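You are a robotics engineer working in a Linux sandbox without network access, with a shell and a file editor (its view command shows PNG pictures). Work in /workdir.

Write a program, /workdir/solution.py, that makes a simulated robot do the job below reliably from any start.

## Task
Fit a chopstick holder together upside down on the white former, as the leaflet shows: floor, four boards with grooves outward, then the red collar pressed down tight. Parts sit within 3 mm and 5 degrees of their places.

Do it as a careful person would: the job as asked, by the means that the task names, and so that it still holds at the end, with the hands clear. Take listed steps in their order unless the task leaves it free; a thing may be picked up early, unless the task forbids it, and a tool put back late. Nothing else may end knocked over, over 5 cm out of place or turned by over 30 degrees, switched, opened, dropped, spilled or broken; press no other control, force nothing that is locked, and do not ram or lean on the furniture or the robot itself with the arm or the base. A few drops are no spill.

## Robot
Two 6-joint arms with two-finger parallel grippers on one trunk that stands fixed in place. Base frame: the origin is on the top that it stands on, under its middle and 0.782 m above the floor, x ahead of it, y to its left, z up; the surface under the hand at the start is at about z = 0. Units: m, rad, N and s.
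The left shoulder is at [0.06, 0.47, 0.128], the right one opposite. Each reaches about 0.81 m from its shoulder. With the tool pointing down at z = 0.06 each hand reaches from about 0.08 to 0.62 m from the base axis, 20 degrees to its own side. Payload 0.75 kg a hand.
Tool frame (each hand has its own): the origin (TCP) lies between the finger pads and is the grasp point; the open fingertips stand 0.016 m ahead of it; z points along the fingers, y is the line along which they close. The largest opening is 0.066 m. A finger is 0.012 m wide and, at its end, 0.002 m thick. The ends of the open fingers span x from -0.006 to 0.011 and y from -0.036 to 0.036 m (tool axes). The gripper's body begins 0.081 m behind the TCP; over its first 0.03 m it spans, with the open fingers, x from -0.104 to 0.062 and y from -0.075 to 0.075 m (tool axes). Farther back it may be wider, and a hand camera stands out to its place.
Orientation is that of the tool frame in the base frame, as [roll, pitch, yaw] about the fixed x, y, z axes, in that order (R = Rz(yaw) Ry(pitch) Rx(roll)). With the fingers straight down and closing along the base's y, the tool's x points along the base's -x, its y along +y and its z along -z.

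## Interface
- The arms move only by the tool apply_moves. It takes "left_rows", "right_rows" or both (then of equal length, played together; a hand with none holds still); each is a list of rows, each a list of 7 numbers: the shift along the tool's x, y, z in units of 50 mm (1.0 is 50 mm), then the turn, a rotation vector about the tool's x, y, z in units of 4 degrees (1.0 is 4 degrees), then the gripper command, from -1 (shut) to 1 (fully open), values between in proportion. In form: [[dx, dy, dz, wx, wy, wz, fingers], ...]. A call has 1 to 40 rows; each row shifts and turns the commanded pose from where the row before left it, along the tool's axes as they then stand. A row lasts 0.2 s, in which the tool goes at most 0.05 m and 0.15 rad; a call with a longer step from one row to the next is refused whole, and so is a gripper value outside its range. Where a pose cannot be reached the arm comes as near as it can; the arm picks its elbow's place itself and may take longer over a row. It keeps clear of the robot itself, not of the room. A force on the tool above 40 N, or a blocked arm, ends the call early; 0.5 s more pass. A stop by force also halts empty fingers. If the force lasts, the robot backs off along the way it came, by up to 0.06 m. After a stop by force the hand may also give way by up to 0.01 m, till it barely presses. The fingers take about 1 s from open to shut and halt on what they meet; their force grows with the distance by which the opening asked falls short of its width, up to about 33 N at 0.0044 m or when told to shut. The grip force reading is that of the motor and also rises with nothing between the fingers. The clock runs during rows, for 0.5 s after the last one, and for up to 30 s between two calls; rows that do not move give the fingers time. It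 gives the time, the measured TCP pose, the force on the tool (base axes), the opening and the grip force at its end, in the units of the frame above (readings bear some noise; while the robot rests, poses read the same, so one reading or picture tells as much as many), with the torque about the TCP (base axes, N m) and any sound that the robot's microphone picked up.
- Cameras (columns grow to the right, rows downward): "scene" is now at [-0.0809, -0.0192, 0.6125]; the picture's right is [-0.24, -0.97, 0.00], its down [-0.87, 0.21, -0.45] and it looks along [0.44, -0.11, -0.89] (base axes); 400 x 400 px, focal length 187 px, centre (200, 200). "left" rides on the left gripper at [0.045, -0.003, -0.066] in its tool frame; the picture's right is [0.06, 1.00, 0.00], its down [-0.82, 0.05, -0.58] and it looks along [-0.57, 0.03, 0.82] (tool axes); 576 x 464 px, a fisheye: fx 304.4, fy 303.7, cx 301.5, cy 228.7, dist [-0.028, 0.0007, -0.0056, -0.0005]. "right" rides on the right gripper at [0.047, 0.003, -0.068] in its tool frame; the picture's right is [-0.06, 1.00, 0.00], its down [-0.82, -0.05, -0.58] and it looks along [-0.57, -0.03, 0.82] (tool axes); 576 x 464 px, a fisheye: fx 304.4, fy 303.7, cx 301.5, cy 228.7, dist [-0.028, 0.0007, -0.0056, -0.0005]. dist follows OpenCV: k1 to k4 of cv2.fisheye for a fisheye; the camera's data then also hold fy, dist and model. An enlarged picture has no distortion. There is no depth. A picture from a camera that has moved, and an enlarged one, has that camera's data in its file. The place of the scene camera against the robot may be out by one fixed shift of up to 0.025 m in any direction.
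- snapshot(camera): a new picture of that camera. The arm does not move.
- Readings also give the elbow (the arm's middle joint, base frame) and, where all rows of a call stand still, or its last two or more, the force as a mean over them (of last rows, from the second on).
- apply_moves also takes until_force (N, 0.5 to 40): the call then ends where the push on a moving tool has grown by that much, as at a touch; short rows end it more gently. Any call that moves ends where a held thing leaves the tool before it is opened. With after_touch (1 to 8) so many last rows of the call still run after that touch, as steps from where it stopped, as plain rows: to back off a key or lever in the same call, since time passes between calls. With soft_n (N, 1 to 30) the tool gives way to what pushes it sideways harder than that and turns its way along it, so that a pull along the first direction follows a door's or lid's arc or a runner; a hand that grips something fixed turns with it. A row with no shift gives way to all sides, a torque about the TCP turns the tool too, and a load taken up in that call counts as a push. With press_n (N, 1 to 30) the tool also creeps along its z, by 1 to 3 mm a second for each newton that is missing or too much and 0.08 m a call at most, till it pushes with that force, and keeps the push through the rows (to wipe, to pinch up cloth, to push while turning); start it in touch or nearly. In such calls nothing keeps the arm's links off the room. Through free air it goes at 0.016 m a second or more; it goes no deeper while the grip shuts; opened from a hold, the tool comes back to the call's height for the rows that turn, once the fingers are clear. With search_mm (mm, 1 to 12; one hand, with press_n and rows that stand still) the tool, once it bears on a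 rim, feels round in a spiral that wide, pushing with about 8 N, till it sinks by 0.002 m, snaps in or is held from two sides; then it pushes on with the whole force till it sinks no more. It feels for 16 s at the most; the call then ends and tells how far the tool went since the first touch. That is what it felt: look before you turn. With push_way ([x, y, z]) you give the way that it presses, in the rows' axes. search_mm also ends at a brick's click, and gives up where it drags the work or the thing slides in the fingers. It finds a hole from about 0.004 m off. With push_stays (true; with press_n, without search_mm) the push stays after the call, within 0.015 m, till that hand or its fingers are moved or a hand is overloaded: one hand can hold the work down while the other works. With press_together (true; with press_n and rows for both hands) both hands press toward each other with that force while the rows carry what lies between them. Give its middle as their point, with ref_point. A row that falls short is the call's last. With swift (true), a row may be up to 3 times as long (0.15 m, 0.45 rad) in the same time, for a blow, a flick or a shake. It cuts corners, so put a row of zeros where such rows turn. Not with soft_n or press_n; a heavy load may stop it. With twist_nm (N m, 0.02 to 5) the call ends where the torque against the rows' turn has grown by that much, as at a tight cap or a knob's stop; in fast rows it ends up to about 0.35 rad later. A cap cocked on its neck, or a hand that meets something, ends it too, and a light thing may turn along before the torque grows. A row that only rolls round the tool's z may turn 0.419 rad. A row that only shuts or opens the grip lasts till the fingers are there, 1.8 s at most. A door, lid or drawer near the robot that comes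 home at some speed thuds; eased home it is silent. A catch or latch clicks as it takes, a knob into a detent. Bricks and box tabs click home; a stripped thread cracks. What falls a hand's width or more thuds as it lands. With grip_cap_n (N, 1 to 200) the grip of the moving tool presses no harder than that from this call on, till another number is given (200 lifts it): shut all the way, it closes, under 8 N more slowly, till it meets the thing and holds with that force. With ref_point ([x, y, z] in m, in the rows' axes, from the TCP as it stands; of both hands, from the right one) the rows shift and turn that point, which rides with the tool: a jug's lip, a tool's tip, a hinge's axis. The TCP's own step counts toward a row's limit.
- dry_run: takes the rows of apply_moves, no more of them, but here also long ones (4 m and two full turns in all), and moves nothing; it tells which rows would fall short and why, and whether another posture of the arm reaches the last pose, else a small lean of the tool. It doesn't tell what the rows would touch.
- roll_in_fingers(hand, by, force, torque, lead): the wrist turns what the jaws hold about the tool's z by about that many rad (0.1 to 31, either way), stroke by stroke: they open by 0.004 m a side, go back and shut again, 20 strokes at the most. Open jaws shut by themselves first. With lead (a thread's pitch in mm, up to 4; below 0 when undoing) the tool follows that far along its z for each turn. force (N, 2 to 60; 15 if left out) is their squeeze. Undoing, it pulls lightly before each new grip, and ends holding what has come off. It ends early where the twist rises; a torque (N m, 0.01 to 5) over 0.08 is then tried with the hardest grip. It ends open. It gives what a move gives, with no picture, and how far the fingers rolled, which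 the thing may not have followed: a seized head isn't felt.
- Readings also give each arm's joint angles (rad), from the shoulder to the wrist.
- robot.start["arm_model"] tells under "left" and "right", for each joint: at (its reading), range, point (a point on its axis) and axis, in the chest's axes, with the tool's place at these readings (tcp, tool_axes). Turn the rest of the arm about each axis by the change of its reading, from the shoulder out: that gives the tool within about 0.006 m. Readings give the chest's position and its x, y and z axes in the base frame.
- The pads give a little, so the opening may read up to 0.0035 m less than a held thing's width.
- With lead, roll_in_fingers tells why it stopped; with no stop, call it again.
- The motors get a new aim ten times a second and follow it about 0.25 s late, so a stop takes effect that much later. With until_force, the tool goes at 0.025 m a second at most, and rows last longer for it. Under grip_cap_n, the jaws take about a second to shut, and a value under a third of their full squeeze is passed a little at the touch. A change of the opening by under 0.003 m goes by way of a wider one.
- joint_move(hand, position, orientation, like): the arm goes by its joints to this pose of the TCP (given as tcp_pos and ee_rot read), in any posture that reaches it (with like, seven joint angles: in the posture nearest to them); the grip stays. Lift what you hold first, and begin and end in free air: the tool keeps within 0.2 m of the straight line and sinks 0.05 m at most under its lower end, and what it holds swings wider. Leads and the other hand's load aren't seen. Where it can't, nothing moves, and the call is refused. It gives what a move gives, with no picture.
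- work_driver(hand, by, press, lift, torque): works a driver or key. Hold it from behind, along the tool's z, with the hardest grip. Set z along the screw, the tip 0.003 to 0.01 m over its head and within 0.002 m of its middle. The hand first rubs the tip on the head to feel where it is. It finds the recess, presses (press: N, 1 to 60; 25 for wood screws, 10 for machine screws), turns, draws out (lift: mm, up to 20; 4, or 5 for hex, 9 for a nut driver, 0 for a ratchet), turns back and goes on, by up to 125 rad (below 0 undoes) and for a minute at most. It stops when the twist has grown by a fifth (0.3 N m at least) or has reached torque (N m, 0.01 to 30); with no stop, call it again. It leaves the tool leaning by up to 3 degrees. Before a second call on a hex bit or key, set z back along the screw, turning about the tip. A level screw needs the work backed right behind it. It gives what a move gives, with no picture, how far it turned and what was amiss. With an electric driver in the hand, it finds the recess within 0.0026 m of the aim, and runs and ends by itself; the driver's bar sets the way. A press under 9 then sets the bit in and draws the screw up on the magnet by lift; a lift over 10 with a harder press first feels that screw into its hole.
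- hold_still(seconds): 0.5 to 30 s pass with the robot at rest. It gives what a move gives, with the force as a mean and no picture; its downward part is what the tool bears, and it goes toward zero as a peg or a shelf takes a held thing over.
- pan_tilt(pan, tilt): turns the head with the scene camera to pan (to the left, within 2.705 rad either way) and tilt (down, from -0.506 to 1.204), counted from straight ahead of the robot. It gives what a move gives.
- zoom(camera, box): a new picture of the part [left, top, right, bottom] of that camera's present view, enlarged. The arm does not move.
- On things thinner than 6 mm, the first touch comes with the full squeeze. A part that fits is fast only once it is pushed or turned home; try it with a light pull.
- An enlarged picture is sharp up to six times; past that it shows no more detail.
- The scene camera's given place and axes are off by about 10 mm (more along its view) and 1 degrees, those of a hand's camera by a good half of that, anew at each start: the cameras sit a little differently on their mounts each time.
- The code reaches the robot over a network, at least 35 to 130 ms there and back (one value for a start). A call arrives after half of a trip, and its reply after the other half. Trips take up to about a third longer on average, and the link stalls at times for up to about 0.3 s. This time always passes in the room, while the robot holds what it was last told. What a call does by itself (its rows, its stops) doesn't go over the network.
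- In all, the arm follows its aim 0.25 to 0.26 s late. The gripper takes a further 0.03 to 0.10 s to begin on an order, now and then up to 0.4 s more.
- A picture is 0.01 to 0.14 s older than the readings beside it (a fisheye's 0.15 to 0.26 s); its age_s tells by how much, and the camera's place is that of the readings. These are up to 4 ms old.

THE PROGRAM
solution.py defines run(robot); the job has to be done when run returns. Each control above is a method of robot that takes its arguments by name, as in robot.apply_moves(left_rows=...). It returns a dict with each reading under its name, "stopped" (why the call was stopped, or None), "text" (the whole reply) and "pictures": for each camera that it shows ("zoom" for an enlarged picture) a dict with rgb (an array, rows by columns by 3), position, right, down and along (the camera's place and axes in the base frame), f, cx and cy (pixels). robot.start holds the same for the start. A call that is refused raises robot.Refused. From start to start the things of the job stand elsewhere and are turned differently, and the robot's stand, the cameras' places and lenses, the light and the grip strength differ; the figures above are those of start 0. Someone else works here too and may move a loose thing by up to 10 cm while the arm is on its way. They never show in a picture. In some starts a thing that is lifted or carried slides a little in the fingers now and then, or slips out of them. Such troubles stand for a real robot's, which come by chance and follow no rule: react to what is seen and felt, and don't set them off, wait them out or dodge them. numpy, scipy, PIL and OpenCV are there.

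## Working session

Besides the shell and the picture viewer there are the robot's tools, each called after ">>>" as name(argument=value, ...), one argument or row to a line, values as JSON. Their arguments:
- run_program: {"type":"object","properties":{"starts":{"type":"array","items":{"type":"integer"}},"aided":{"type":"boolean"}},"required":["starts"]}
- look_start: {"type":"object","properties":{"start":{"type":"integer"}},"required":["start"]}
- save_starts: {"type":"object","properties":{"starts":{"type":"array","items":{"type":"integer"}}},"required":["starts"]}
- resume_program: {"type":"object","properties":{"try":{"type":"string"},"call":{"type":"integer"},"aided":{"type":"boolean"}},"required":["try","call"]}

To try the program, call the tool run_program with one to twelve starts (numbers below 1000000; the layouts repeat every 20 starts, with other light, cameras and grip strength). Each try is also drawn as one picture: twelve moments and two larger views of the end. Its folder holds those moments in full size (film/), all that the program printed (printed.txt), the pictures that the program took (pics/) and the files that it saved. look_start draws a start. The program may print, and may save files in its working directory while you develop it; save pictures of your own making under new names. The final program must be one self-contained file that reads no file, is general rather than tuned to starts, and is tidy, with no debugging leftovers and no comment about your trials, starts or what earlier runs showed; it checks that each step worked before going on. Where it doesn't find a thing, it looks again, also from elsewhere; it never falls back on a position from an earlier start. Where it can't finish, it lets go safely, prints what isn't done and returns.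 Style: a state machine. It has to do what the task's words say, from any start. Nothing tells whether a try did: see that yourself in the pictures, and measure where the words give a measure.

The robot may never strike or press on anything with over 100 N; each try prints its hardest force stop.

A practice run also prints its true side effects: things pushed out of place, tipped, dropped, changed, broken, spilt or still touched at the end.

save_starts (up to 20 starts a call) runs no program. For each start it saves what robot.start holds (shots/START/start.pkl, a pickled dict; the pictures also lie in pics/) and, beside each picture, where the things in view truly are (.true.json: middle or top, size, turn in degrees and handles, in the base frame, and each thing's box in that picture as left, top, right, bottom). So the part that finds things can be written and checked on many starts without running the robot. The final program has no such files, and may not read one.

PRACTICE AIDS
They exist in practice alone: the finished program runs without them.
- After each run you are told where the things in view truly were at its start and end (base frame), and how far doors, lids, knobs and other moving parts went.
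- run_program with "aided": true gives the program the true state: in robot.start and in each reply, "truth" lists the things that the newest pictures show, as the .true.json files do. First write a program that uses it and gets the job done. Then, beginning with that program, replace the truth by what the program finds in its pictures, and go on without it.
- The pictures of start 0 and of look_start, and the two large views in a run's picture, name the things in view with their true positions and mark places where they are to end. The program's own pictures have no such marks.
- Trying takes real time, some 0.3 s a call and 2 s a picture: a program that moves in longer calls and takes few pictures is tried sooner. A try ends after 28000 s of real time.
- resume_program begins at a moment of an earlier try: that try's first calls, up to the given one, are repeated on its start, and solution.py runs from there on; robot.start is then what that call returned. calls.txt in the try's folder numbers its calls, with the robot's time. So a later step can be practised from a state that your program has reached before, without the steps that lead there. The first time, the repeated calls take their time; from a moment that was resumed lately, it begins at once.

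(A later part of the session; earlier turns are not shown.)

```bash
cd /workdir && cat src/10_math.py src/30_vision.py src/40_shapes.py
```

```text
import cv2
import numpy as np
from scipy.spatial import ConvexHull
from scipy.spatial.transform import Rotation

MM = 1e-3
DEG = np.pi / 180
HANDS = ("left", "right")
inv = np.linalg.inv
norm = np.linalg.norm


# ---------------------------------------------------------------- poses (4 x 4 matrices)

def pose(rotation=None, position=(0, 0, 0)):
    T = np.eye(4)
    if rotation is not None:
        T[:3, :3] = rotation
    T[:3, 3] = position
    return T


def shift(x=0.0, y=0.0, z=0.0):
    return pose(position=(x, y, z))


def turn(axis, angle):
    i, j = {"x": (1, 2), "y": (2, 0), "z": (0, 1)}[axis]
    T = np.eye(4)
    T[i, i] = T[j, j] = np.cos(angle)
    T[j, i] = np.sin(angle)
    T[i, j] = -T[j, i]
    return T


def from_twist(v):
    return pose(cv2.Rodrigues(np.array(v[3:], float))[0], v[:3])


def to_twist(T):
    return np.r_[T[:3, 3], Rotation.from_matrix(T[:3, :3]).as_rotvec()]


def apply(T, points):
    return np.asarray(points) @ T[:3, :3].T + T[:3, 3]


def yaw_of(T):
    return np.arctan2(T[1, 0] - T[0, 1], T[0, 0] + T[1, 1])


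def tilt_of(T):
    return np.arccos(np.clip(T[2, 2], -1, 1))


def wrap(angle, period=2 * np.pi):
    return (angle + period / 2) % period - period / 2


def blend(A, B, s):
    """The pose a share s of the straight way from A to B."""
    return A @ from_twist(s * to_twist(inv(A) @ B))


def spread(mm, degrees):
    """Standard deviations of a pose along and about its own axes."""
    return np.r_[np.ones(3) * mm * MM, np.ones(3) * degrees * DEG]


# ---------------------------------------------------------------- fitting edge models to pictures

def half_spaces(corners):
    return np.unique(np.round(ConvexHull(corners).equations, 8), axis=0)


class Shape:
    """A thing's edges and dark lines as sample points, and its volume as convex pieces."""

    def __init__(self, edges, lines=(), pieces=(), spacing=2 * MM):
        points, ways, dark, owner = [], [], [], []
        for k, (a, b) in enumerate(np.array(list(edges) + list(lines), float)):
            count = max(1, round(norm(b - a) / spacing))
            for s in (np.arange(count) + 0.5) / count:
                points.append(a + s * (b - a))
                ways.append((b - a) / count)
                dark.append(k >= len(edges))
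                owner.append(k)
        self.points, self.ways = np.array(points), np.array(ways)
        self.dark, self.owner = np.array(dark), np.array(owner)
        self.pieces = [np.array(p, float) for p in pieces]
        self.planes = [half_spaces(p) for p in self.pieces]
        self.middle = (self.points.min(0) + self.points.max(0)) / 2

    def hides(self, points, eye, margin=-0.2 * MM):
        """Which of the points (in this shape's frame) the shape covers, seen from the eye."""
        hidden = np.zeros(len(points), bool)
        for planes in self.planes:
            a = points @ planes[:, :3].T + planes[:, 3] - margin
            b = planes[:, :3] @ eye + planes[:, 3] - margin
            t = a / np.where(a == b, 1e-12, a - b)
            enter = np.where((a > 0) & (b <= 0), t, 0).max(1)
            leave = np.where((a <= 0) & (b > 0), t, 1).min(1)
            hidden |= ~((a > 0) & (b > 0)).any(1) & (enter < leave)
        return hidden


class Fit:
    """Where a shape was found: its pose, the share of its edges that match, and the pose's weight."""

    def __init__(self, view, in_camera, support, information):
        self.view, self.in_camera = view, in_camera
        self.support, self.information = support, information

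    @property
    def pose(self):
        return self.view.pose @ self.in_camera


class View:
    """A pinhole picture with the camera's pose."""

    BINS = 8

    def __init__(self, picture, camera_pose, camera="scene", joints=None):
        self.camera, self.joints = camera, joints
        self.rgb = np.asarray(picture["rgb"], np.uint8)
        self.f = picture["f"]
        self.centre = np.array([picture["cx"], picture["cy"]]) - 0.5
        self.pose = camera_pose
        self.size = np.array(self.rgb.shape[1::-1])
        self.masked = np.zeros(self.rgb.shape[:2], np.uint8)
        self.smooth = cv2.GaussianBlur(self.rgb.astype(np.float32), (0, 0), 1.0)
        self._edges = None
        self._maps = {}

    def pixels(self, in_camera):
        return in_camera[..., :2] / np.maximum(in_camera[..., 2:], 1e-3) * self.f + self.centre

    def project(self, points):
        return self.pixels(apply(inv(self.pose), points))

    def on_level(self, pixels, z):
        """The points at height z that the pixels show."""
        pixels = np.atleast_2d(pixels)
        rays = np.c_[(pixels - self.centre) / self.f, np.ones(len(pixels))] @ self.pose[:3, :3].T
        return self.pose[:3, 3] + rays * (z - self.pose[2, 3]) / np.minimum(rays[:, 2:], -1e-3)

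    def mask(self, corners, margin=5):
        """Leave out the part of the picture that a convex body covers."""
        hull = cv2.convexHull(np.clip(self.project(corners), -3e4, 3e4).astype(np.int32))
        cv2.fillConvexPoly(self.masked, hull, 1)
        cv2.polylines(self.masked, [hull], True, 1, 2 * margin)
        self._edges, self._maps = None, {}

    def free(self, pixels):
        inside = ((pixels > 4) & (pixels < self.size - 5)).all(-1)
        u = np.clip(pixels, 0, self.size - 1).astype(int)
        return inside & (self.masked[u[..., 1], u[..., 0]] == 0)

    def edge_maps(self, reach):
        """For each edge direction, how strong an edge lies within reach of a pixel (half size)."""
        if self._edges is None:
            tone = np.log(self.smooth + 30)
            gx, gy = cv2.Sobel(tone, -1, 1, 0), cv2.Sobel(tone, -1, 0, 1)
            xx, yy, xy = (cv2.GaussianBlur(cv2.transform(a, np.ones((1, 3))), (0, 0), 1.0)[::2, ::2]
                          for a in (gx * gx, gy * gy, gx * gy))
            power = np.hypot(xx - yy, 2 * xy)
            angle = 0.5 * np.arctan2(2 * xy, xx - yy)
            strength = power / (0.7 * cv2.dilate(power, np.ones((3, 3))) + 0.3 * power
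                                + max(8 * np.median(power), 0.01))
            self._edges = []
            for k in range(self.BINS):
                off = np.abs(wrap(angle - k * np.pi / self.BINS, np.pi))
                layer = (strength * np.clip((26 * DEG - off) / (12 * DEG), 0, 1)).astype(np.float32)
                layer[self.masked[::2, ::2] > 0] = 0.2
                layer[[0, -1]] = layer[:, [0, -1]] = 0.2
                self._edges.append(layer)
        if reach not in self._maps:
            width = 2 * int(reach / 4) + 1
            self._maps[reach] = np.array([
                cv2.GaussianBlur(cv2.dilate(layer, np.ones((width, width))), (0, 0), reach / 4)
                for layer in self._edges])
        return self._maps[reach]

    def normals(self, T, points, ways):
        u = self.pixels(apply(T, points))
        along = self.pixels(apply(T, points + ways)) - u
        length = np.maximum(norm(along, axis=1), 1e-6)
        return u, np.c_[-along[:, 1], along[:, 0]] / length[:, None], length

    def jacobian(self, T, points, normals):
        """How far each point moves across its edge, in pixels, for a twist of the shape."""
        c = apply(T, points)
        g = np.c_[normals, -(normals * c[:, :2]).sum(1) / c[:, 2]] * self.f / c[:, 2:] @ T[:3, :3]
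        return np.c_[g, np.cross(points, g)]

    def visible(self, shape, T, others, most, anywhere=False):
        """Indices of about evenly spaced sample points that the camera can see."""
        eye = inv(T)[:3, 3]
        u, _, length = self.normals(T, shape.points, shape.ways)
        index = np.flatnonzero(self.free(u) | anywhere)
        index = index[~shape.hides(shape.points[index], eye)]
        for other, other_pose in others:
            M = inv(other_pose) @ self.pose @ T
            index = index[~other.hides(apply(M, shape.points[index]), apply(M, eye), 0.0)]
        run = np.cumsum(length[index])
        if len(index) == 0:
            return index
        marks = np.linspace(0, run[-1], int(min(most, run[-1] / 4)) + 2)[1:-1]
        return index[np.unique(np.searchsorted(run, marks))]

    def search(self, shape, T, sigma, pivot, others):
        """Random search, coarse to fine, for the poses whose edges lie best on the picture's."""
        index = self.visible(shape, T, others, 130)
        if len(index) < 12:
            return []
        rng = np.random.default_rng(0)
        T = T @ shift(*pivot)
        points, ways = shape.points[index] - pivot, shape.ways[index]
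        J = self.jacobian(T, points, self.normals(T, points, ways)[1]) * sigma
        gain, axes = np.linalg.eigh(J.T @ J / len(J))
        gain = np.maximum(gain, 0)
        both = np.r_[points, points + ways].T.astype(np.float32)

        def score(x, reach):
            R = T[:3, :3] @ Rotation.from_rotvec(x[:, 3:] * sigma[3:]).as_matrix()
            c = (R.reshape(-1, 3).astype(np.float32) @ both).reshape(len(x), 3, -1)
            c += apply(T, x[:, :3] * sigma[:3])[:, :, None].astype(np.float32)
            p = c[:, :2] * (np.float32(self.f / 2) / np.maximum(c[:, 2:], np.float32(1e-3)))
            u, along = p[..., :len(points)], p[..., len(points):] - p[..., :len(points)]
            k = np.rint(np.arctan2(along[:, 0], -along[:, 1]) * (self.BINS / np.pi)).astype(np.int32)
            maps = self.edge_maps(reach)
            col = np.clip(u[:, 0] + np.float32(self.centre[0] / 2 + 0.5), 0, maps.shape[2] - 1)
            row = np.clip(u[:, 1] + np.float32(self.centre[1] / 2 + 0.5), 0, maps.shape[1] - 1)
            hits = maps[k % self.BINS, row.astype(np.int32), col.astype(np.int32)]
            return hits.mean(1) - 0.003 * (x ** 2).sum(1)

        reaches = [r for r in (24, 16, 10) if r < 0.6 * np.sqrt(gain.sum())] + [6, 6, 4, 3, 2]
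        count = int(np.clip(40 * np.prod(np.sqrt(1 + 6 * gain / reaches[0] ** 2)), 600, 8000))
        x = rng.normal(size=(count, 6))
        x[0] = 0
        merit = score(x, reaches[0])
        for reach, keep in zip(reaches, np.geomspace(60, 6, len(reaches)).astype(int)):
            x = x[np.argsort(-merit)[:keep]]
            for size in (0.3, 0.15):
                steps = rng.normal(size=(keep, 24, 6)) / np.sqrt(4 + gain / (size * reach) ** 2) @ axes.T
                steps[:, 0] = 0
                tried = x[:, None] + steps
                merits = score(tried.reshape(-1, 6), reach).reshape(keep, -1)
                x, merit = tried[np.arange(keep), merits.argmax(1)], merits.max(1)
        return [T @ from_twist(v * sigma) @ shift(*-pivot) for v in x[np.argsort(-merit)[:3]]]

    def edge_offsets(self, u, normals, dark, reach):
        """The distance from each pixel, across its edge, to the likeliest edge, and its contrast."""
        k = np.arange(-reach - 4, reach + 5, dtype=np.float32)
        along = np.c_[normals[:, 1], -normals[:, 0]]
        profile = 0
        for side in (-3, -1.5, 0, 1.5, 3):
            grid = ((u + side * along)[:, None] + normals[:, None] * k[:, None]).astype(np.float32)
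            profile = profile + cv2.remap(self.smooth, grid, None, cv2.INTER_LINEAR,
                                          borderMode=cv2.BORDER_REPLICATE) / 5
        grey = profile.mean(2)
        step = norm(profile[:, 4:-2] - profile[:, 2:-4], axis=2)
        dip = np.maximum((grey[:, 6:] + grey[:, :-6]) / 2 - grey[:, 3:-3], 0)
        g = np.where(dark[:, None], 1.5 * dip, step)
        a, b, c = g[:, :-2], g[:, 1:-1], g[:, 2:]
        contrast = b / (grey[:, 4:-4] + 30)
        liking = contrast / (contrast + 0.06) * np.exp(-0.5 * (k[4:-4] / reach / 0.7) ** 2)
        liking = liking * ((b >= a) & (b >= c))
        best = np.arange(len(u)), liking.argmax(1)
        a, b, c = a[best], b[best], c[best]
        offsets = k[4:-4][best[1]] + np.clip((a - c) / np.minimum(2 * (a - 2 * b + c), -1e-6), -1, 1)
        return offsets, contrast[best] * (liking[best] > 0)

    def refine(self, shape, T, expected, sigma, pivot, others):
        """Robust least squares on sub-pixel edges."""
        to_pivot = np.eye(6)
        to_pivot[:3, 3:] = np.cross(pivot, np.eye(3))
        prior = to_pivot / sigma[:, None]
        for reach, scale in ((5, 2.0), (4, 1.4), (3, 1.0), (3, 0.8), (3, 0.8)):
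            index = self.visible(shape, T, others, 400)
            if len(index) < 12:
                return Fit(self, T, 0.0, np.zeros((6, 6)))
            points = shape.points[index]
            u, normals, _ = self.normals(T, points, shape.ways[index])
            offsets, contrast = self.edge_offsets(u, normals, shape.dark[index], reach)
            trust = np.clip(contrast / 0.025 - 0.4, 0, 1)
            J = self.jacobian(T, points, normals)
            away = to_twist(shift(*-pivot) @ inv(expected) @ T @ shift(*pivot)) / sigma
            step = np.zeros(6)
            for _ in range(4):
                weight = trust / (1 + ((offsets - J @ step) / scale) ** 2) ** 2
                information = J.T @ (J * weight[:, None]) / 2
                step = np.linalg.solve(information + prior.T @ prior,
                                       J.T @ (weight * offsets) / 2 - prior.T @ away)
            T = T @ from_twist(step)
        support = np.mean(trust * np.exp(-0.5 * (offsets - J @ step) ** 2))
        return Fit(self, T, support, information)

    def find(self, shape, expected, sigma, others=(), pivot=None):
        """Fit the shape near its expected pose; others are (shape, pose) that may cover it."""
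        pivot = shape.middle if pivot is None else np.array(pivot, float)
        expected = inv(self.pose) @ expected
        starts = self.search(shape, expected, sigma, pivot, others) + [expected]
        return max((self.refine(shape, T, expected, sigma, pivot, others) for T in starts),
                   key=lambda fit: fit.support)

    def scan(self, shape, resting, yaws, count=4, step=5 * MM):
        """Likely poses of a shape that rests anywhere in the picture, at any of these yaws."""
        found = []
        tile = self.size[0] / 3
        for corner in np.ndindex(3, 3):
            level = apply(resting, shape.middle)
            middle = self.on_level((np.array(corner) + 0.5) * tile, level[2])[0]
            pitch = step * self.f / norm(middle - self.pose[:3, 3])
            if pitch < 1.5:
                continue
            grid = np.mgrid[0:tile:pitch, 0:tile:pitch].reshape(2, -1).T + np.array(corner) * tile
            spots = self.on_level(grid, level[2])
            moves = ((spots - middle) @ self.pose[:3, :3]).astype(np.float32)
            maps = self.edge_maps(min((4, 6, 10, 16, 24), key=lambda reach: abs(reach - 1.4 * pitch)))
            for yaw in yaws:
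                turned = turn("z", yaw) @ shift(*-level) @ resting
                T = inv(self.pose) @ shift(*middle) @ turned
                index = self.visible(shape, T, (), 70, anywhere=True)
                normals = self.normals(T, shape.points[index], shape.ways[index])[1]
                k = np.rint(np.arctan2(normals[:, 1], normals[:, 0]) * self.BINS / np.pi).astype(int)
                u = self.pixels(apply(T, shape.points[index]).astype(np.float32) + moves[:, None])
                u = np.clip(u / 2 + 0.5, 0, maps.shape[1] - 1).astype(np.int32)
                merit = maps[k % self.BINS, u[..., 1], u[..., 0]].sum(1) / max(len(index), 30)
                found += [(merit[i], spots[i], shift(*spots[i]) @ turned) for i in np.argsort(-merit)[:12]]
        best = []
        for _, spot, T in sorted(found, key=lambda entry: -entry[0]):
            if len(best) < count and all(norm(spot - other) > 25 * MM for other, _ in best):
                best.append((spot, T))
        return [T for _, T in best]


# ---------------------------------------------------------------- the things, in their own frames

TRAY_TOP = 9 * MM
PEDESTAL_TOP = 25 * MM
TROUGH_BOTTOM = 12 * MM
RIM_TOP = 22 * MM
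FORMER_TOP = 112 * MM
PIN_TOP = 119 * MM
FLOOR_THICKNESS = 5 * MM
BOARD_HEIGHT = 118 * MM
BOARD_THICKNESS = 5.4 * MM
TAPER = 6 / 118
OUTER_HALF = 35 * MM
FINGERTIP = np.array([3.4, 0, 16]) * MM
WIDEST = 66 * MM


def square(half, z):
    return np.array([[half, half, z], [-half, half, z], [-half, -half, z], [half, -half, z]]) * MM


def ring(corners):
    return list(zip(corners, np.roll(corners, -1, axis=0)))


def frame_walls(section):
    """The four mitred walls of a square frame with this cross section (half width, z)."""
    wall = np.array([[r, side * r, z] for r, z in section for side in (-1, 1)]) * MM
    return [apply(turn("z", k * np.pi / 2), wall) for k in range(4)]


def former_shape():
    foot, top = square(29.55, 12), square(24.45, 112.1)
    edges = ring(square(64.7, 11.3)) + ring(square(46.25, 22.1)) + ring(square(39.15, 22.1))
    edges += ring(top) + list(zip(foot, top))
    pieces = [np.r_[foot, top], np.r_[square(64.7, 0), square(64.7, 11.3)]]
    return Shape(edges, pieces=pieces + frame_walls([(39.15, 0), (46.25, 0), (46.25, 22), (39.15, 22)]))


def floor_shape():
    angles = np.arange(12) * np.pi / 6
    hole = np.c_[4.2 * np.cos(angles), 4.2 * np.sin(angles), np.full(12, 5)] * MM
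    bottom, top = square(23.9, 0.1), square(23.9, 5)
    return Shape(ring(top) + ring(bottom) + ring(hole), pieces=[np.r_[bottom, top]])


def board_shape(half):
    """A side board standing on its wide end: z up, grooves toward +x; half is that end's, in mm."""
    def width(z):
        return half - TAPER * z

    def face(side, outline):
        return np.c_[np.full(len(outline), side * BOARD_THICKNESS / 2), np.array(outline) * MM]

    def mirrored(outline):
        return [(-y, z) for y, z in reversed(outline)]

    right = [(half, 0), (width(118), 118), (16.05, 118), (13.15, 109)]
    front, back = (face(side, right + mirrored(right)) for side in (1, -1))
    edges = ring(front)[:-1] + ring(back)[:-1] + list(zip(front, back))[1:-1]
    grooves = [face(1, [(width(z) - 1, z), (1 - width(z), z)]) for z in (22.5, 38.7, 75.3, 91.5)]
    body = [(half, 0), (width(109), 109)]
    leg = [(width(109), 109), (width(118), 118), (16.05, 118), (13.15, 109), (16, 90)]
    pieces = [np.r_[face(1, p), face(-1, p)] for p in (body + mirrored(body), leg, mirrored(leg))]
    return Shape(edges, grooves, pieces)


def collar_shape():
    section = [(44.5, 17), (32.3, 17), (32.6, 0), (44.5, 0)]
    edges = [edge for r, z in section for edge in ring(square(r, z))]
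    pieces = frame_walls(section)
    for side in (1, -1):
        top, bottom = (np.array([[44.5 * side, 10.7, z], [74.2 * side, 10.7, z], [74.2 * side, -10.7, z],
                                 [44.5 * side, -10.7, z]]) * MM for z in (16.2, 0.2))
        edges += ring(top)[:3] + ring(bottom)[:3]
        pieces.append(np.r_[top, bottom])
    return Shape(edges, pieces=pieces)


def finger_shape(opening):
    """Both fingers in the tool frame, with the outline that their own camera sees."""
    edges, pieces = [], []
    for side in (1, -1):
        corners = np.array([[8.4, 0.07, 16], [-1.6, 0.07, 16], [-14.0, 3.44, -19], [8.4, 1.58, 16],
                            [14.2, 15.1, -14], [-1.6, 1.6, 16], [-24, 6, -47], [-24, 25, -47],
                            [21, 4, -47], [21, 30, -47]]) * MM
        corners[:, 1] = side * (corners[:, 1] + opening / 2)
        edges += [corners[[0, 1]], corners[[1, 2]], corners[[3, 4]]]
        pieces.append(corners)
    return Shape(edges, pieces=pieces, spacing=0.7 * MM)


FORMER = former_shape()
FLOOR = floor_shape()
NARROW = board_shape(29.5)
WIDE = board_shape(35.0)
COLLAR = collar_shape()
```

```bash
cd /workdir && cat src/50_arm.py dev/hooks.py dev/exp_cal.py
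```

```text
# ---------------------------------------------------------------- the arms

DOWN = pose(np.diag([-1.0, 1.0, -1.0]))


class Trouble(Exception):
    """A step did not work out."""


class Linkage:
    """One arm's geometry: waist, shoulder, elbow and a roll-pitch-roll wrist."""

    WRIST_RANGE = np.array([2.95, 2.12, 2.97])

    def __init__(self, model, chest):
        points = np.array(model["point"])
        self.shoulder = points[1] + chest
        self.upper = norm(points[3] - points[1])
        self.fore = norm(points[5] - points[3])
        self.hand = norm(model["tcp"] - points[5])

    def frames(self, q):
        """Elbow, wrist and tool poses."""
        elbow = shift(*self.shoulder) @ turn("z", q[0]) @ turn("y", q[1]) @ shift(z=self.upper)
        wrist = elbow @ turn("y", q[2]) @ shift(z=self.fore) @ turn("z", q[3])
        return elbow, wrist, wrist @ turn("y", q[4]) @ turn("z", q[5]) @ shift(z=self.hand)

    def forward(self, q):
        return self.frames(q)[2]

    def joints(self, T):
        w = T[:3, 3] - self.hand * T[:3, 2] - self.shoulder
        waist = np.arctan2(w[1], w[0])
        bend = (w @ w - self.upper ** 2 - self.fore ** 2) / (2 * self.upper * self.fore)
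        elbow = np.arccos(np.clip(bend, -1, 1))
        shoulder = np.arctan2(np.hypot(w[0], w[1]), w[2]) - np.arctan2(
            self.fore * np.sin(elbow), self.upper + self.fore * np.cos(elbow))
        M = (turn("z", waist) @ turn("y", shoulder + elbow)).T @ T
        return np.array([waist, shoulder, elbow, np.arctan2(M[1, 2], M[0, 2]),
                         np.arccos(np.clip(M[2, 2], -1, 1)), np.arctan2(M[2, 1], -M[2, 0])])

    def reaches(self, T):
        q = self.joints(T)
        return 0.12 < q[2] < 2.7 and q[1] < 1.38 and q[4] > 0.25 and (np.abs(q[3:]) < self.WRIST_RANGE).all()

    def gravity(self, q):
        """Roughly, the torques (N m) that the arm's own weight puts on its joints."""
        elbow, wrist, tool = self.frames(q)
        hand = apply(tool, (-0.015, 0, -0.11))
        e, w = elbow[:3, 3], wrist[:3, 3]
        at_wrist = 7 * (hand - w)
        at_elbow = at_wrist + 11 * (w - e)
        at_shoulder = at_elbow + 19 * (e - self.shoulder)
        levers = np.array([at_shoulder, at_elbow, at_wrist, at_wrist, at_wrist])
        axes = np.array([elbow[:3, 1], elbow[:3, 1], wrist[:3, 2], wrist[:3, 1], tool[:3, 2]])
        return np.r_[0, levers[:, 0] * axes[:, 1] - levers[:, 1] * axes[:, 0]]


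class Calibration:
    """Joint offsets, sag, camera mounts and the former's pose, from sightings of it and of the fingers."""

    PARTS = {"left": slice(0, 18), "right": slice(18, 36), "scene": slice(36, 42), "former": slice(42, 48)}

    def __init__(self, linkages, mounts, scene):
        self.linkages, self.mounts = linkages, dict(mounts, scene=scene)
        arm = np.r_[np.array([1, 1, 1, 3, 3, 5]) * DEG, np.array([0.01, 1, 1, 8, 8, 8]) * 1e-3,
                    spread([4, 4, 9], 0.8)]
        self.sigma = np.r_[arm, arm, spread(18, 1.2), spread([100, 100, 0.7], [0.1, 0.1, 20])]
        self.x = np.zeros(48)
        self.first_former = np.eye(4)
        self.sightings = []

    def joint_error(self, hand, q):
        x = self.x[self.PARTS[hand]]
        return x[:6] + x[6:12] * self.linkages[hand].gravity(q)

    def tool(self, hand, q):
        return self.linkages[hand].forward(q + self.joint_error(hand, q))

    def mount(self, camera):
        return self.mounts[camera] @ from_twist(self.x[self.PARTS[camera]][-6:])

    def camera(self, camera, q):
        return self.mount(camera) if camera == "scene" else self.tool(camera, q) @ self.mount(camera)

    @property
    def former(self):
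        return self.first_former @ from_twist(self.x[self.PARTS["former"]])

    def set_former(self, T):
        """Begin anew with a former that stands about there."""
        self.first_former = T
        self.x[self.PARTS["former"]] = 0
        self.sightings = [s for s in self.sightings if s["thing"] != "former"]

    def add(self, thing, fit):
        slack = spread(0.15, 0.15) if thing == "fingers" else spread(0.25, 0.1)
        covariance = inv(fit.information + np.diag(spread(50, 20) ** -2)) + np.diag(slack ** 2)
        self.sightings.append({"thing": thing, "camera": fit.view.camera, "q": fit.view.joints, "at": None,
                               "seen": fit.in_camera, "weight": np.linalg.cholesky(inv(covariance)).T})
        self.solve()

    def miss(self, s):
        if s["thing"] == "fingers":
            expected = inv(self.mount(s["camera"]))
        else:
            expected = inv(self.camera(s["camera"], s["q"])) @ self.former
        return s["weight"] @ to_twist(inv(s["seen"]) @ expected)

    def linearise(self, s):
        s["at"], s["miss"], s["slope"] = self.x.copy(), self.miss(s), np.zeros((6, len(self.x)))
        for i in np.r_[self.PARTS[s["camera"]], self.PARTS["former"]]:
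            self.x[i] += 1e-6
            s["slope"][:, i] = (self.miss(s) - s["miss"]) / 1e-6
            self.x[i] -= 1e-6

    def solve(self):
        for _ in range(8):
            normal, pull = np.diag(self.sigma ** -2), -self.x / self.sigma ** 2
            for s in self.sightings:
                fresh = s["at"] is None
                if fresh or np.abs(self.x - s["at"]).max() > 0.004:
                    self.linearise(s)
                miss = s["miss"] + s["slope"] @ (self.x - s["at"])
                weight = 1.0 if fresh else 1 / (1 + miss @ miss / 36)
                normal += weight * s["slope"].T @ s["slope"]
                pull -= weight * s["slope"].T @ miss
            self.x += np.linalg.solve(normal, pull)


class Arm:
    """Moves one hand to true poses, making up for joint offsets and friction."""

    LAG_UP = np.array([3.0, 8.5, 7.5, 3.0, 4.0, 3.0]) * 1e-3
    LAG_DOWN = np.array([-1.0, -15.0, -7.0, -3.5, -4.5, -3.0]) * 1e-3

    def __init__(self, rig, name, linkage):
        self.rig, self.name, self.linkage = rig, name, linkage
        self.aim = self.read_pose()
        self.fingers = 1.0

    def reading(self, key):
        return self.rig.state[f"{self.name}_{key}"]

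    def read_pose(self):
        return pose(Rotation.from_euler("xyz", self.reading("ee_rot")).as_matrix(), self.reading("tcp_pos"))

    @property
    def joints(self):
        return self.linkage.joints(self.read_pose())

    @property
    def pose(self):
        return self.rig.calibration.tool(self.name, self.joints)

    @property
    def opening(self):
        return self.reading("opening")

    def joints_for(self, T):
        """The joint readings at which the tool truly has this pose."""
        q = self.linkage.joints(T)
        error = self.rig.calibration.joint_error
        return q - error(self.name, q - error(self.name, q))

    def reaches(self, *poses):
        return all(self.linkage.reaches(T) and self.linkage.reaches(self.linkage.forward(self.joints_for(T)))
                   for T in poses)

    def line(self, A, B, step):
        """Poses along the straight way, rolled in the direction that the wrist has room for."""
        M = inv(A) @ B
        roll = yaw_of(M)
        swing = to_twist(M @ turn("z", -roll))[3:]
        best = None
        for roll in (roll, roll - np.sign(roll) * 2 * np.pi):
            count = int(max(norm(M[:3, 3]) / step, (norm(swing) + abs(roll)) / 0.12)) + 1
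            poses = [A @ from_twist(s * np.r_[M[:3, 3], swing]) @ turn("z", s * roll)
                     for s in np.arange(count + 1) / count]
            jump = np.abs(np.diff([self.joints_for(T) for T in poses], axis=0)).max()
            if best is None or jump < best[0]:
                best = jump, poses[1:]
            if jump < 2:
                break
        return best[1]

    def send(self, aims, rest=0, **options):
        """Play commanded poses as rows; returns why the robot stopped, if it did."""
        rows = []
        for aim in aims:
            v = to_twist(inv(self.aim) @ aim)
            count = int(max(norm(v[:3]) / 0.048, norm(v[3:]) / 0.145)) + 1
            for left in range(count, 0, -1):
                v = to_twist(inv(self.aim) @ aim) / left
                self.aim = self.aim @ from_twist(v)
                rows.append(np.r_[v[:3] / 0.05, v[3:] / (4 * DEG), self.fingers].tolist())
        rows += [[0.0] * 6 + [self.fingers]] * rest
        for first in range(0, len(rows), 40):
            self.rig.state = self.rig.robot.apply_moves(**{f"{self.name}_rows": rows[first:first + 40]},
                                                        **options)
            if self.rig.state["stopped"]:
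                self.aim = self.read_pose()
                return self.rig.state["stopped"]
        return None

    def move(self, *goals, step=25 * MM, rest=0, **options):
        """Go through the poses in straight lines, each joint's command leading it by its friction."""
        q, here, aims = self.joints, self.pose, []
        lead = np.clip(self.linkage.joints(self.aim) - q, self.LAG_DOWN, self.LAG_UP)
        for goal in goals:
            for T in self.line(here, goal, step):
                wanted = self.joints_for(T)
                lead = np.clip(lead + 3 * (wanted - q), self.LAG_DOWN, self.LAG_UP)
                aims.append(self.linkage.forward(wanted + lead))
                q = wanted
            here = goal
        return self.send(aims, rest, **options)

    def off(self, goal, points):
        """The largest miss of these tool points: sideways, or half the one in height."""
        miss = apply(self.pose, points) - apply(goal, points)
        return max(norm(miss[:, :2], axis=1).max(), np.abs(miss[:, 2]).max() / 2)

    def settle(self, goal, points=(FINGERTIP,), within=0.6 * MM, tries=8):
        """Nudge the joints till these tool points are where the goal has them."""
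        wanted = self.joints_for(goal)
        for _ in range(tries):
            if self.off(goal, points) < within:
                return True
            q = self.joints
            lead = np.clip(self.linkage.joints(self.aim) - q, self.LAG_DOWN - 0.012, self.LAG_UP + 0.012)
            lead = np.clip(lead + 3 * (wanted - q), np.minimum(lead, self.LAG_DOWN + 0.003),
                           np.maximum(lead, self.LAG_UP - 0.003))
            if self.send([self.linkage.forward(wanted + lead)]):
                return False
        return self.off(goal, points) < within

    def grip(self, opening, **options):
        self.fingers = float(np.clip(2 * opening / WIDEST - 1, -1, 1))
        return self.send([], rest=3, **options)


class Rig:
    """The robot: its arms, its cameras and what is known of their errors."""

    def __init__(self, robot):
        self.robot, self.state = robot, robot.start
        self.lenses = robot.start["pictures"]
        chest = np.array(robot.start["chest position"])
        linkages = {hand: Linkage(robot.start["arm_model"][hand], chest) for hand in HANDS}
        self.arms = {hand: Arm(self, hand, linkages[hand]) for hand in HANDS}
        mounts = {hand: inv(self.arms[hand].read_pose()) @ self.stated_pose(self.lenses[hand]) for hand in HANDS}
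        self.calibration = Calibration(linkages, mounts, self.stated_pose(self.lenses["scene"]))

    @staticmethod
    def stated_pose(picture):
        u, _, v = np.linalg.svd(np.c_[picture["right"], picture["down"], picture["along"]])
        return pose(u @ v, picture["position"])

    def box(self, camera, in_camera, margin):
        """The square of the camera's whole view that holds the points and a margin (rad) round them."""
        lens = self.lenses[camera]
        side = np.maximum(norm(in_camera[:, :2], axis=1, keepdims=True), 1e-9)
        angle = np.minimum(np.arctan2(side, in_camera[:, 2:]), 1.2)
        radius = angle if lens.get("model") == "fisheye" else np.tan(angle)
        size = np.array(lens["rgb"].shape[1::-1])
        u = np.clip(in_camera[:, :2] / side * radius * lens["f"] + (lens["cx"], lens["cy"]), 0, size)
        half = np.clip(np.ptp(u, axis=0).max() / 2 + margin * lens["f"], size[0] / 12, 0.4 * size[1])
        middle = np.clip((u.min(0) + u.max(0)) / 2, half, size - half)
        return np.r_[middle - half, middle + half].round().tolist()

    def look(self, camera, points, margin=0.06):
        """An enlarged picture of these points, with the camera's true pose."""
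        arm = self.arms.get(camera)
        expected = self.calibration.camera(camera, arm and arm.joints)
        box = self.box(camera, apply(inv(expected), np.atleast_2d(points)), margin)
        picture = self.robot.zoom(camera=camera, box=box)["pictures"]["zoom"]
        q = arm and arm.linkage.joints(self.stated_pose(picture) @ inv(self.calibration.mounts[camera]))
        return View(picture, self.calibration.camera(camera, q), camera, q)

    def tool_in(self, view):
        """The pose of the hand that took the picture."""
        return view.pose @ inv(self.calibration.mount(view.camera))

    def mask_fingers(self, view):
        for piece in finger_shape(self.arms[view.camera].opening).pieces:
            view.mask(apply(self.tool_in(view), piece))
        return view

    def learn(self, thing, fit):
        self.calibration.add(thing, fit)
        fit.view.pose = self.calibration.camera(fit.view.camera, fit.view.joints)


# ---- development hooks
import pickle as _pk, time as _tm
np.set_printoptions(suppress=True, linewidth=200, precision=2)
_LOG=[]
def sh(T):
    v=to_twist(T); return '['+' '.join('%.1f'%a for a in v[:3]*1e3)+' | '+' '.join('%.1f'%a for a in np.degrees(v[3:]))+']'
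def _name(shape):
    return next((k for k,v in globals().items() if v is shape),'fingers')
_look=Rig.look
def _look2(self,camera,*a,**k):
    v=_look(self,camera,*a,**k); v.n=len(_LOG)
    _LOG.append(dict(cam=camera,call=self.robot._n,f=v.f,cx=v.centre[0]+.5,cy=v.centre[1]+.5,pose=v.pose.copy(),joints=v.joints,fits=[],tag=getattr(self,'tag',''),x=self.calibration.x.copy(),mounts=self.calibration.mounts,former=self.calibration.former,
       state={k:w for k,w in self.state.items() if k not in('pictures','text')}))
    return v
Rig.look=_look2
_find=View.find
def _find2(self,shape,expected,sigma,others=(),pivot=None,**k):
    f=_find(self,shape,expected,sigma,others,pivot,**k)
    _LOG[self.n]['fits'].append(dict(shape=_name(shape),expected=expected,sigma=sigma,others=[(_name(s),T) for s,T in others],pivot=pivot,pose=self.pose.copy(),in_camera=f.in_camera,support=f.support,information=f.information,mask=np.packbits(self.masked)))
    print('    . pic',self.n,self.camera,_name(shape),'sup %.2f'%f.support,'d',sh(inv(expected)@f.pose))
    return f
View.find=_find2
_send=Arm.send
def _send2(self,*a,**k):
    r=_send(self,*a,**k); st=self.rig.state
    extra=[l for l in st['text'].split('\n') if not any(l.startswith(w) for w in('t:','left_','right_','chest','head','left joints','right joints'))]
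    if r or extra: print('    ! call',self.rig.robot._n,self.name,r,extra)
    return r
Arm.send=_send2
_settle=Arm.settle
def _settle2(self,goal,points=(FINGERTIP,),*a,**k):
    n=self.rig.robot._n; o=self.off(goal,points); r=_settle(self,goal,points,*a,**k)
    print('    ~ settle',self.name,'%.1f -> %.1f in %d'%(o*1e3,self.off(goal,points)*1e3,self.rig.robot._n-n),'call',self.rig.robot._n); return r
Arm.settle=_settle2
_run=run
def run(robot):
    t=_tm.process_time()
    try: _run(robot)
    finally:
        _pk.dump(_LOG,open('views.pkl','wb')); print('cpu %.0f s, %d pictures'%(_tm.process_time()-t,len(_LOG)))

def viewpoint(target, distance, yaw, lean=0.0, side=0.0):
    return shift(*target) @ turn("z", yaw) @ turn("x", side) @ turn("y", -lean) @ DOWN @ shift(0.04, 0, -distance)
def run(robot):
    import sys; sys.stdout=open('out.txt','w',buffering=1)
    rig=Rig(robot); L,R=rig.arms['left'],rig.arms['right']
    L.move(shift(.27,.40,.27)@DOWN); R.move(shift(.30,-.50,.27)@DOWN)
    views=[rig.look('scene',(.29,y,.03),.31) for y in (.13,-.13,-.37)]
    v=views[1]; f=max((v.find(FORMER,T,spread(6,[1,1,6])) for T in v.scan(FORMER,np.eye(4),np.arange(-45,45,10)*DEG)),key=lambda f:f.support)
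    C=rig.calibration; C.set_former(shift(*f.pose[:2,3])@turn('z',yaw_of(f.pose)))
    v=rig.look('scene',apply(f.pose,FORMER.points),.02); rig.learn('former',v.find(FORMER,f.pose,spread(4,1.5)))
    rng=np.random.default_rng(0)
    for arm in (R,L):
        F=C.former; top=apply(F,(0,0,.08))
        if arm is R: poses=[(.13,0,0,0),(.11,90,10,0),(.11,180,0,0),(.11,-90,0,0),(.13,0,30,0),(.13,45,55,0),(.13,0,0,35),(.14,90,0,-35),(.1,90,-15,0)]
        else: poses=[(.2,-70,45,0),(.23,-90,55,0),(.23,-45,50,0),(.22,110,-50,0),(.25,135,-62,0),(.25,90,-60,0),(.22,0,10,-50)]
        for i,(d,a,b,c) in enumerate(poses):
            T=viewpoint(top,d,a*DEG,b*DEG,c*DEG)
            if not arm.reaches(T): print('skip',d,a,b,c); continue
            arm.move(T); arm.settle(T); arm.send([],1)
            fs=finger_shape(arm.opening)
            v=rig.look(arm.name,np.r_[apply(F,FORMER.points),apply(T,fs.points)],.12)
            f=v.find(fs,rig.tool_in(v),spread(7,1) if i==0 else spread(1,.5))
            if i<2: rig.learn('fingers',f)
            rig.mask_fingers(v)
            if i==0: f=max((v.find(FORMER,T,spread(7,[3,3,4])) for T in v.scan(FORMER,np.eye(4),yaw_of(F)+np.arange(-12,13,6)*DEG,3)),key=lambda f:f.support)
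            else: f=v.find(FORMER,C.former,spread(7,2))
            if f.support>.6: rig.learn('former',f)
        arm.move(shift(.27,.40,.27)@DOWN if arm is L else shift(.30,-.50,.27)@DOWN)
    print(sh(C.former)); print(C.x*1e3)
```

```bash
cd /workdir && cat runs/008_start0/out.txt; ls runs/008_start0 runs/008_start0/pics | head -50
```

```text
    . pic 1 scene FORMER sup 0.95 d [-1.8 1.4 6.9 | 0.5 -0.5 -5.5]
    . pic 1 scene FORMER sup 0.49 d [5.1 9.0 2.9 | -0.2 -0.0 7.6]
    . pic 1 scene FORMER sup 0.51 d [0.8 -2.8 0.5 | -0.2 0.0 -1.3]
    . pic 1 scene FORMER sup 0.64 d [-0.9 0.2 -0.5 | 0.1 -0.3 -0.6]
    . pic 3 scene FORMER sup 0.96 d [-0.4 0.2 0.7 | 0.1 -0.1 0.0]
    ~ settle right 0.9 -> 0.5 in 1 call 9
    . pic 4 right fingers sup 0.97 d [6.2 -1.4 -10.0 | -0.5 -0.7 -0.4]
    . pic 4 right FORMER sup 0.95 d [1.5 0.1 2.7 | -2.3 -1.5 0.0]
    . pic 4 right FORMER sup 0.46 d [0.3 -3.0 -0.5 | -0.2 1.3 -0.5]
    . pic 4 right FORMER sup 0.45 d [5.7 -0.5 -0.1 | -1.7 -0.2 1.3]
    ~ settle right 1.1 -> 0.5 in 5 call 17
    . pic 5 right fingers sup 0.96 d [0.0 -0.0 -0.0 | -0.1 -0.0 -0.0]
    . pic 5 right FORMER sup 0.94 d [0.5 -0.3 0.6 | 0.2 0.1 -0.1]
    ~ settle right 0.8 -> 0.2 in 1 call 21
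    . pic 6 right fingers sup 0.98 d [-0.0 -0.0 -0.0 | -0.1 -0.0 -0.0]
    . pic 6 right FORMER sup 0.92 d [1.1 1.1 0.6 | -0.1 -0.3 -0.1]
    ~ settle right 0.6 -> 0.3 in 2 call 26
    . pic 7 right fingers sup 0.97 d [-0.0 -0.0 -0.0 | -0.1 -0.1 -0.0]
    . pic 7 right FORMER sup 0.97 d [-0.3 -0.4 0.1 | -0.3 0.0 0.0]
    ~ settle right 1.4 -> 0.2 in 5 call 34
    . pic 8 right fingers sup 0.94 d [-0.1 -0.0 -0.0 | -0.1 -0.0 -0.1]
    . pic 8 right FORMER sup 0.95 d [0.1 0.0 -0.8 | 0.2 -0.1 0.1]
    ~ settle right 3.0 -> 0.5 in 6 call 43
    . pic 9 right fingers sup 0.95 d [-0.0 -0.0 0.0 | -0.0 -0.0 -0.0]
    . pic 9 right FORMER sup 0.90 d [-0.8 -0.7 2.1 | 0.0 0.3 -0.0]
    ~ settle right 1.4 -> 0.6 in 2 call 48
    . pic 10 right fingers sup 0.97 d [-0.0 -0.0 -0.0 | -0.1 -0.0 -0.0]
    . pic 10 right FORMER sup 0.93 d [-0.6 0.2 -0.4 | 0.2 0.0 0.1]
    ~ settle right 1.9 -> 0.5 in 3 call 54
    . pic 11 right fingers sup 0.95 d [-0.0 -0.0 0.0 | -0.1 -0.1 -0.0]
    . pic 11 right FORMER sup 0.94 d [-0.0 0.6 -0.0 | 0.2 -0.2 -0.0]
    ~ settle right 0.8 -> 0.5 in 4 call 61
    . pic 12 right fingers sup 0.96 d [-0.0 -0.1 0.0 | -0.1 -0.0 -0.0]
    . pic 12 right FORMER sup 0.97 d [-0.1 0.1 0.4 | 0.0 -0.1 -0.0]
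    ~ settle left 2.1 -> 0.5 in 1 call 66
    . pic 13 left fingers sup 0.93 d [-7.4 6.3 15.2 | -0.2 0.1 0.0]
    . pic 13 left FORMER sup 0.94 d [-4.2 7.4 8.4 | -2.3 1.7 1.4]
    . pic 13 left FORMER sup 0.70 d [6.9 0.1 1.0 | -0.0 -1.1 0.7]
    . pic 13 left FORMER sup 0.73 d [-4.0 2.3 -9.0 | -0.0 -0.3 0.5]
    ~ settle left 0.6 -> 0.5 in 8 call 77
    . pic 14 left fingers sup 0.97 d [-0.1 0.1 0.2 | -0.0 0.0 0.1]
    . pic 14 left FORMER sup 0.88 d [1.3 -3.9 6.1 | -1.1 -0.3 0.1]
    ~ settle left 1.7 -> 0.4 in 1 call 81
    . pic 15 left fingers sup 0.98 d [-0.0 0.1 -0.0 | 0.1 0.1 0.1]
    . pic 15 left FORMER sup 0.92 d [-0.4 0.3 -0.7 | 0.0 0.1 -0.1]
    ~ settle left 1.0 -> 0.5 in 8 call 92
    . pic 16 left fingers sup 0.97 d [-0.0 0.0 0.1 | 0.1 0.0 0.1]
    . pic 16 left FORMER sup 0.94 d [0.0 -1.8 1.9 | -0.7 -0.3 0.0]
    ~ settle left 2.0 -> 0.3 in 5 call 101
    . pic 17 left fingers sup 0.97 d [0.0 0.0 0.1 | 0.1 -0.0 0.1]
    . pic 17 left FORMER sup 0.96 d [-0.2 -0.0 -0.1 | -0.2 -0.3 0.0]
    ~ settle left 1.5 -> 0.5 in 7 call 112
    . pic 18 left fingers sup 0.98 d [0.0 0.0 0.1 | 0.1 -0.1 0.1]
    . pic 18 left FORMER sup 0.95 d [0.6 0.2 0.7 | -0.3 0.0 0.2]
    ~ settle left 2.5 -> 0.2 in 5 call 120
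    . pic 19 left fingers sup 0.97 d [-0.0 -0.0 0.1 | 0.1 -0.1 0.0]
    . pic 19 left FORMER sup 0.93 d [-0.0 -0.2 0.2 | -0.4 -0.2 -0.1]
[326.3 -146.6 -0.5 | -0.1 -0.1 0.4]
[ -8.42   2.88   1.3   51.62  12.54  -3.11   0.     0.13   0.14   7.56   3.5    0.09  -5.13   2.17 -17.2   -2.7   -6.77  -3.57  -6.09   2.85   4.09  41.57 -21.45  80.68   0.    -0.33  -0.11  -2.06
  -5.93   1.19   2.5    0.09  11.83  11.6  -11.65  -0.58   0.65  -8.24  11.29  -5.11   5.65 -18.67   8.41  -4.92  -0.48  -2.01  -1.62  15.02]
cpu 6 s, 20 pictures
runs/008_start0:
calls.txt
film
film.png
out.txt
pics
printed.txt
solution.py
views.pkl

runs/008_start0/pics:
000_left.json
000_left.png
000_right.json
000_right.png
000_scene.json
000_scene.png
004_zoom.json
004_zoom.png
005_zoom.json
005_zoom.png
006_zoom.json
006_zoom.png
007_zoom.json
007_zoom.png
012_zoom.json
012_zoom.png
021_zoom.json
021_zoom.png
026_zoom.json
026_zoom.png
032_zoom.json
032_zoom.png
041_zoom.json
041_zoom.png
052_zoom.json
052_zoom.png
058_zoom.json
058_zoom.png
065_zoom.json
065_zoom.png
073_zoom.json
073_zoom.png
080_zoom.json
080_zoom.png
092_zoom.json
092_zoom.png
097_zoom.json
097_zoom.png
110_zoom.json
```

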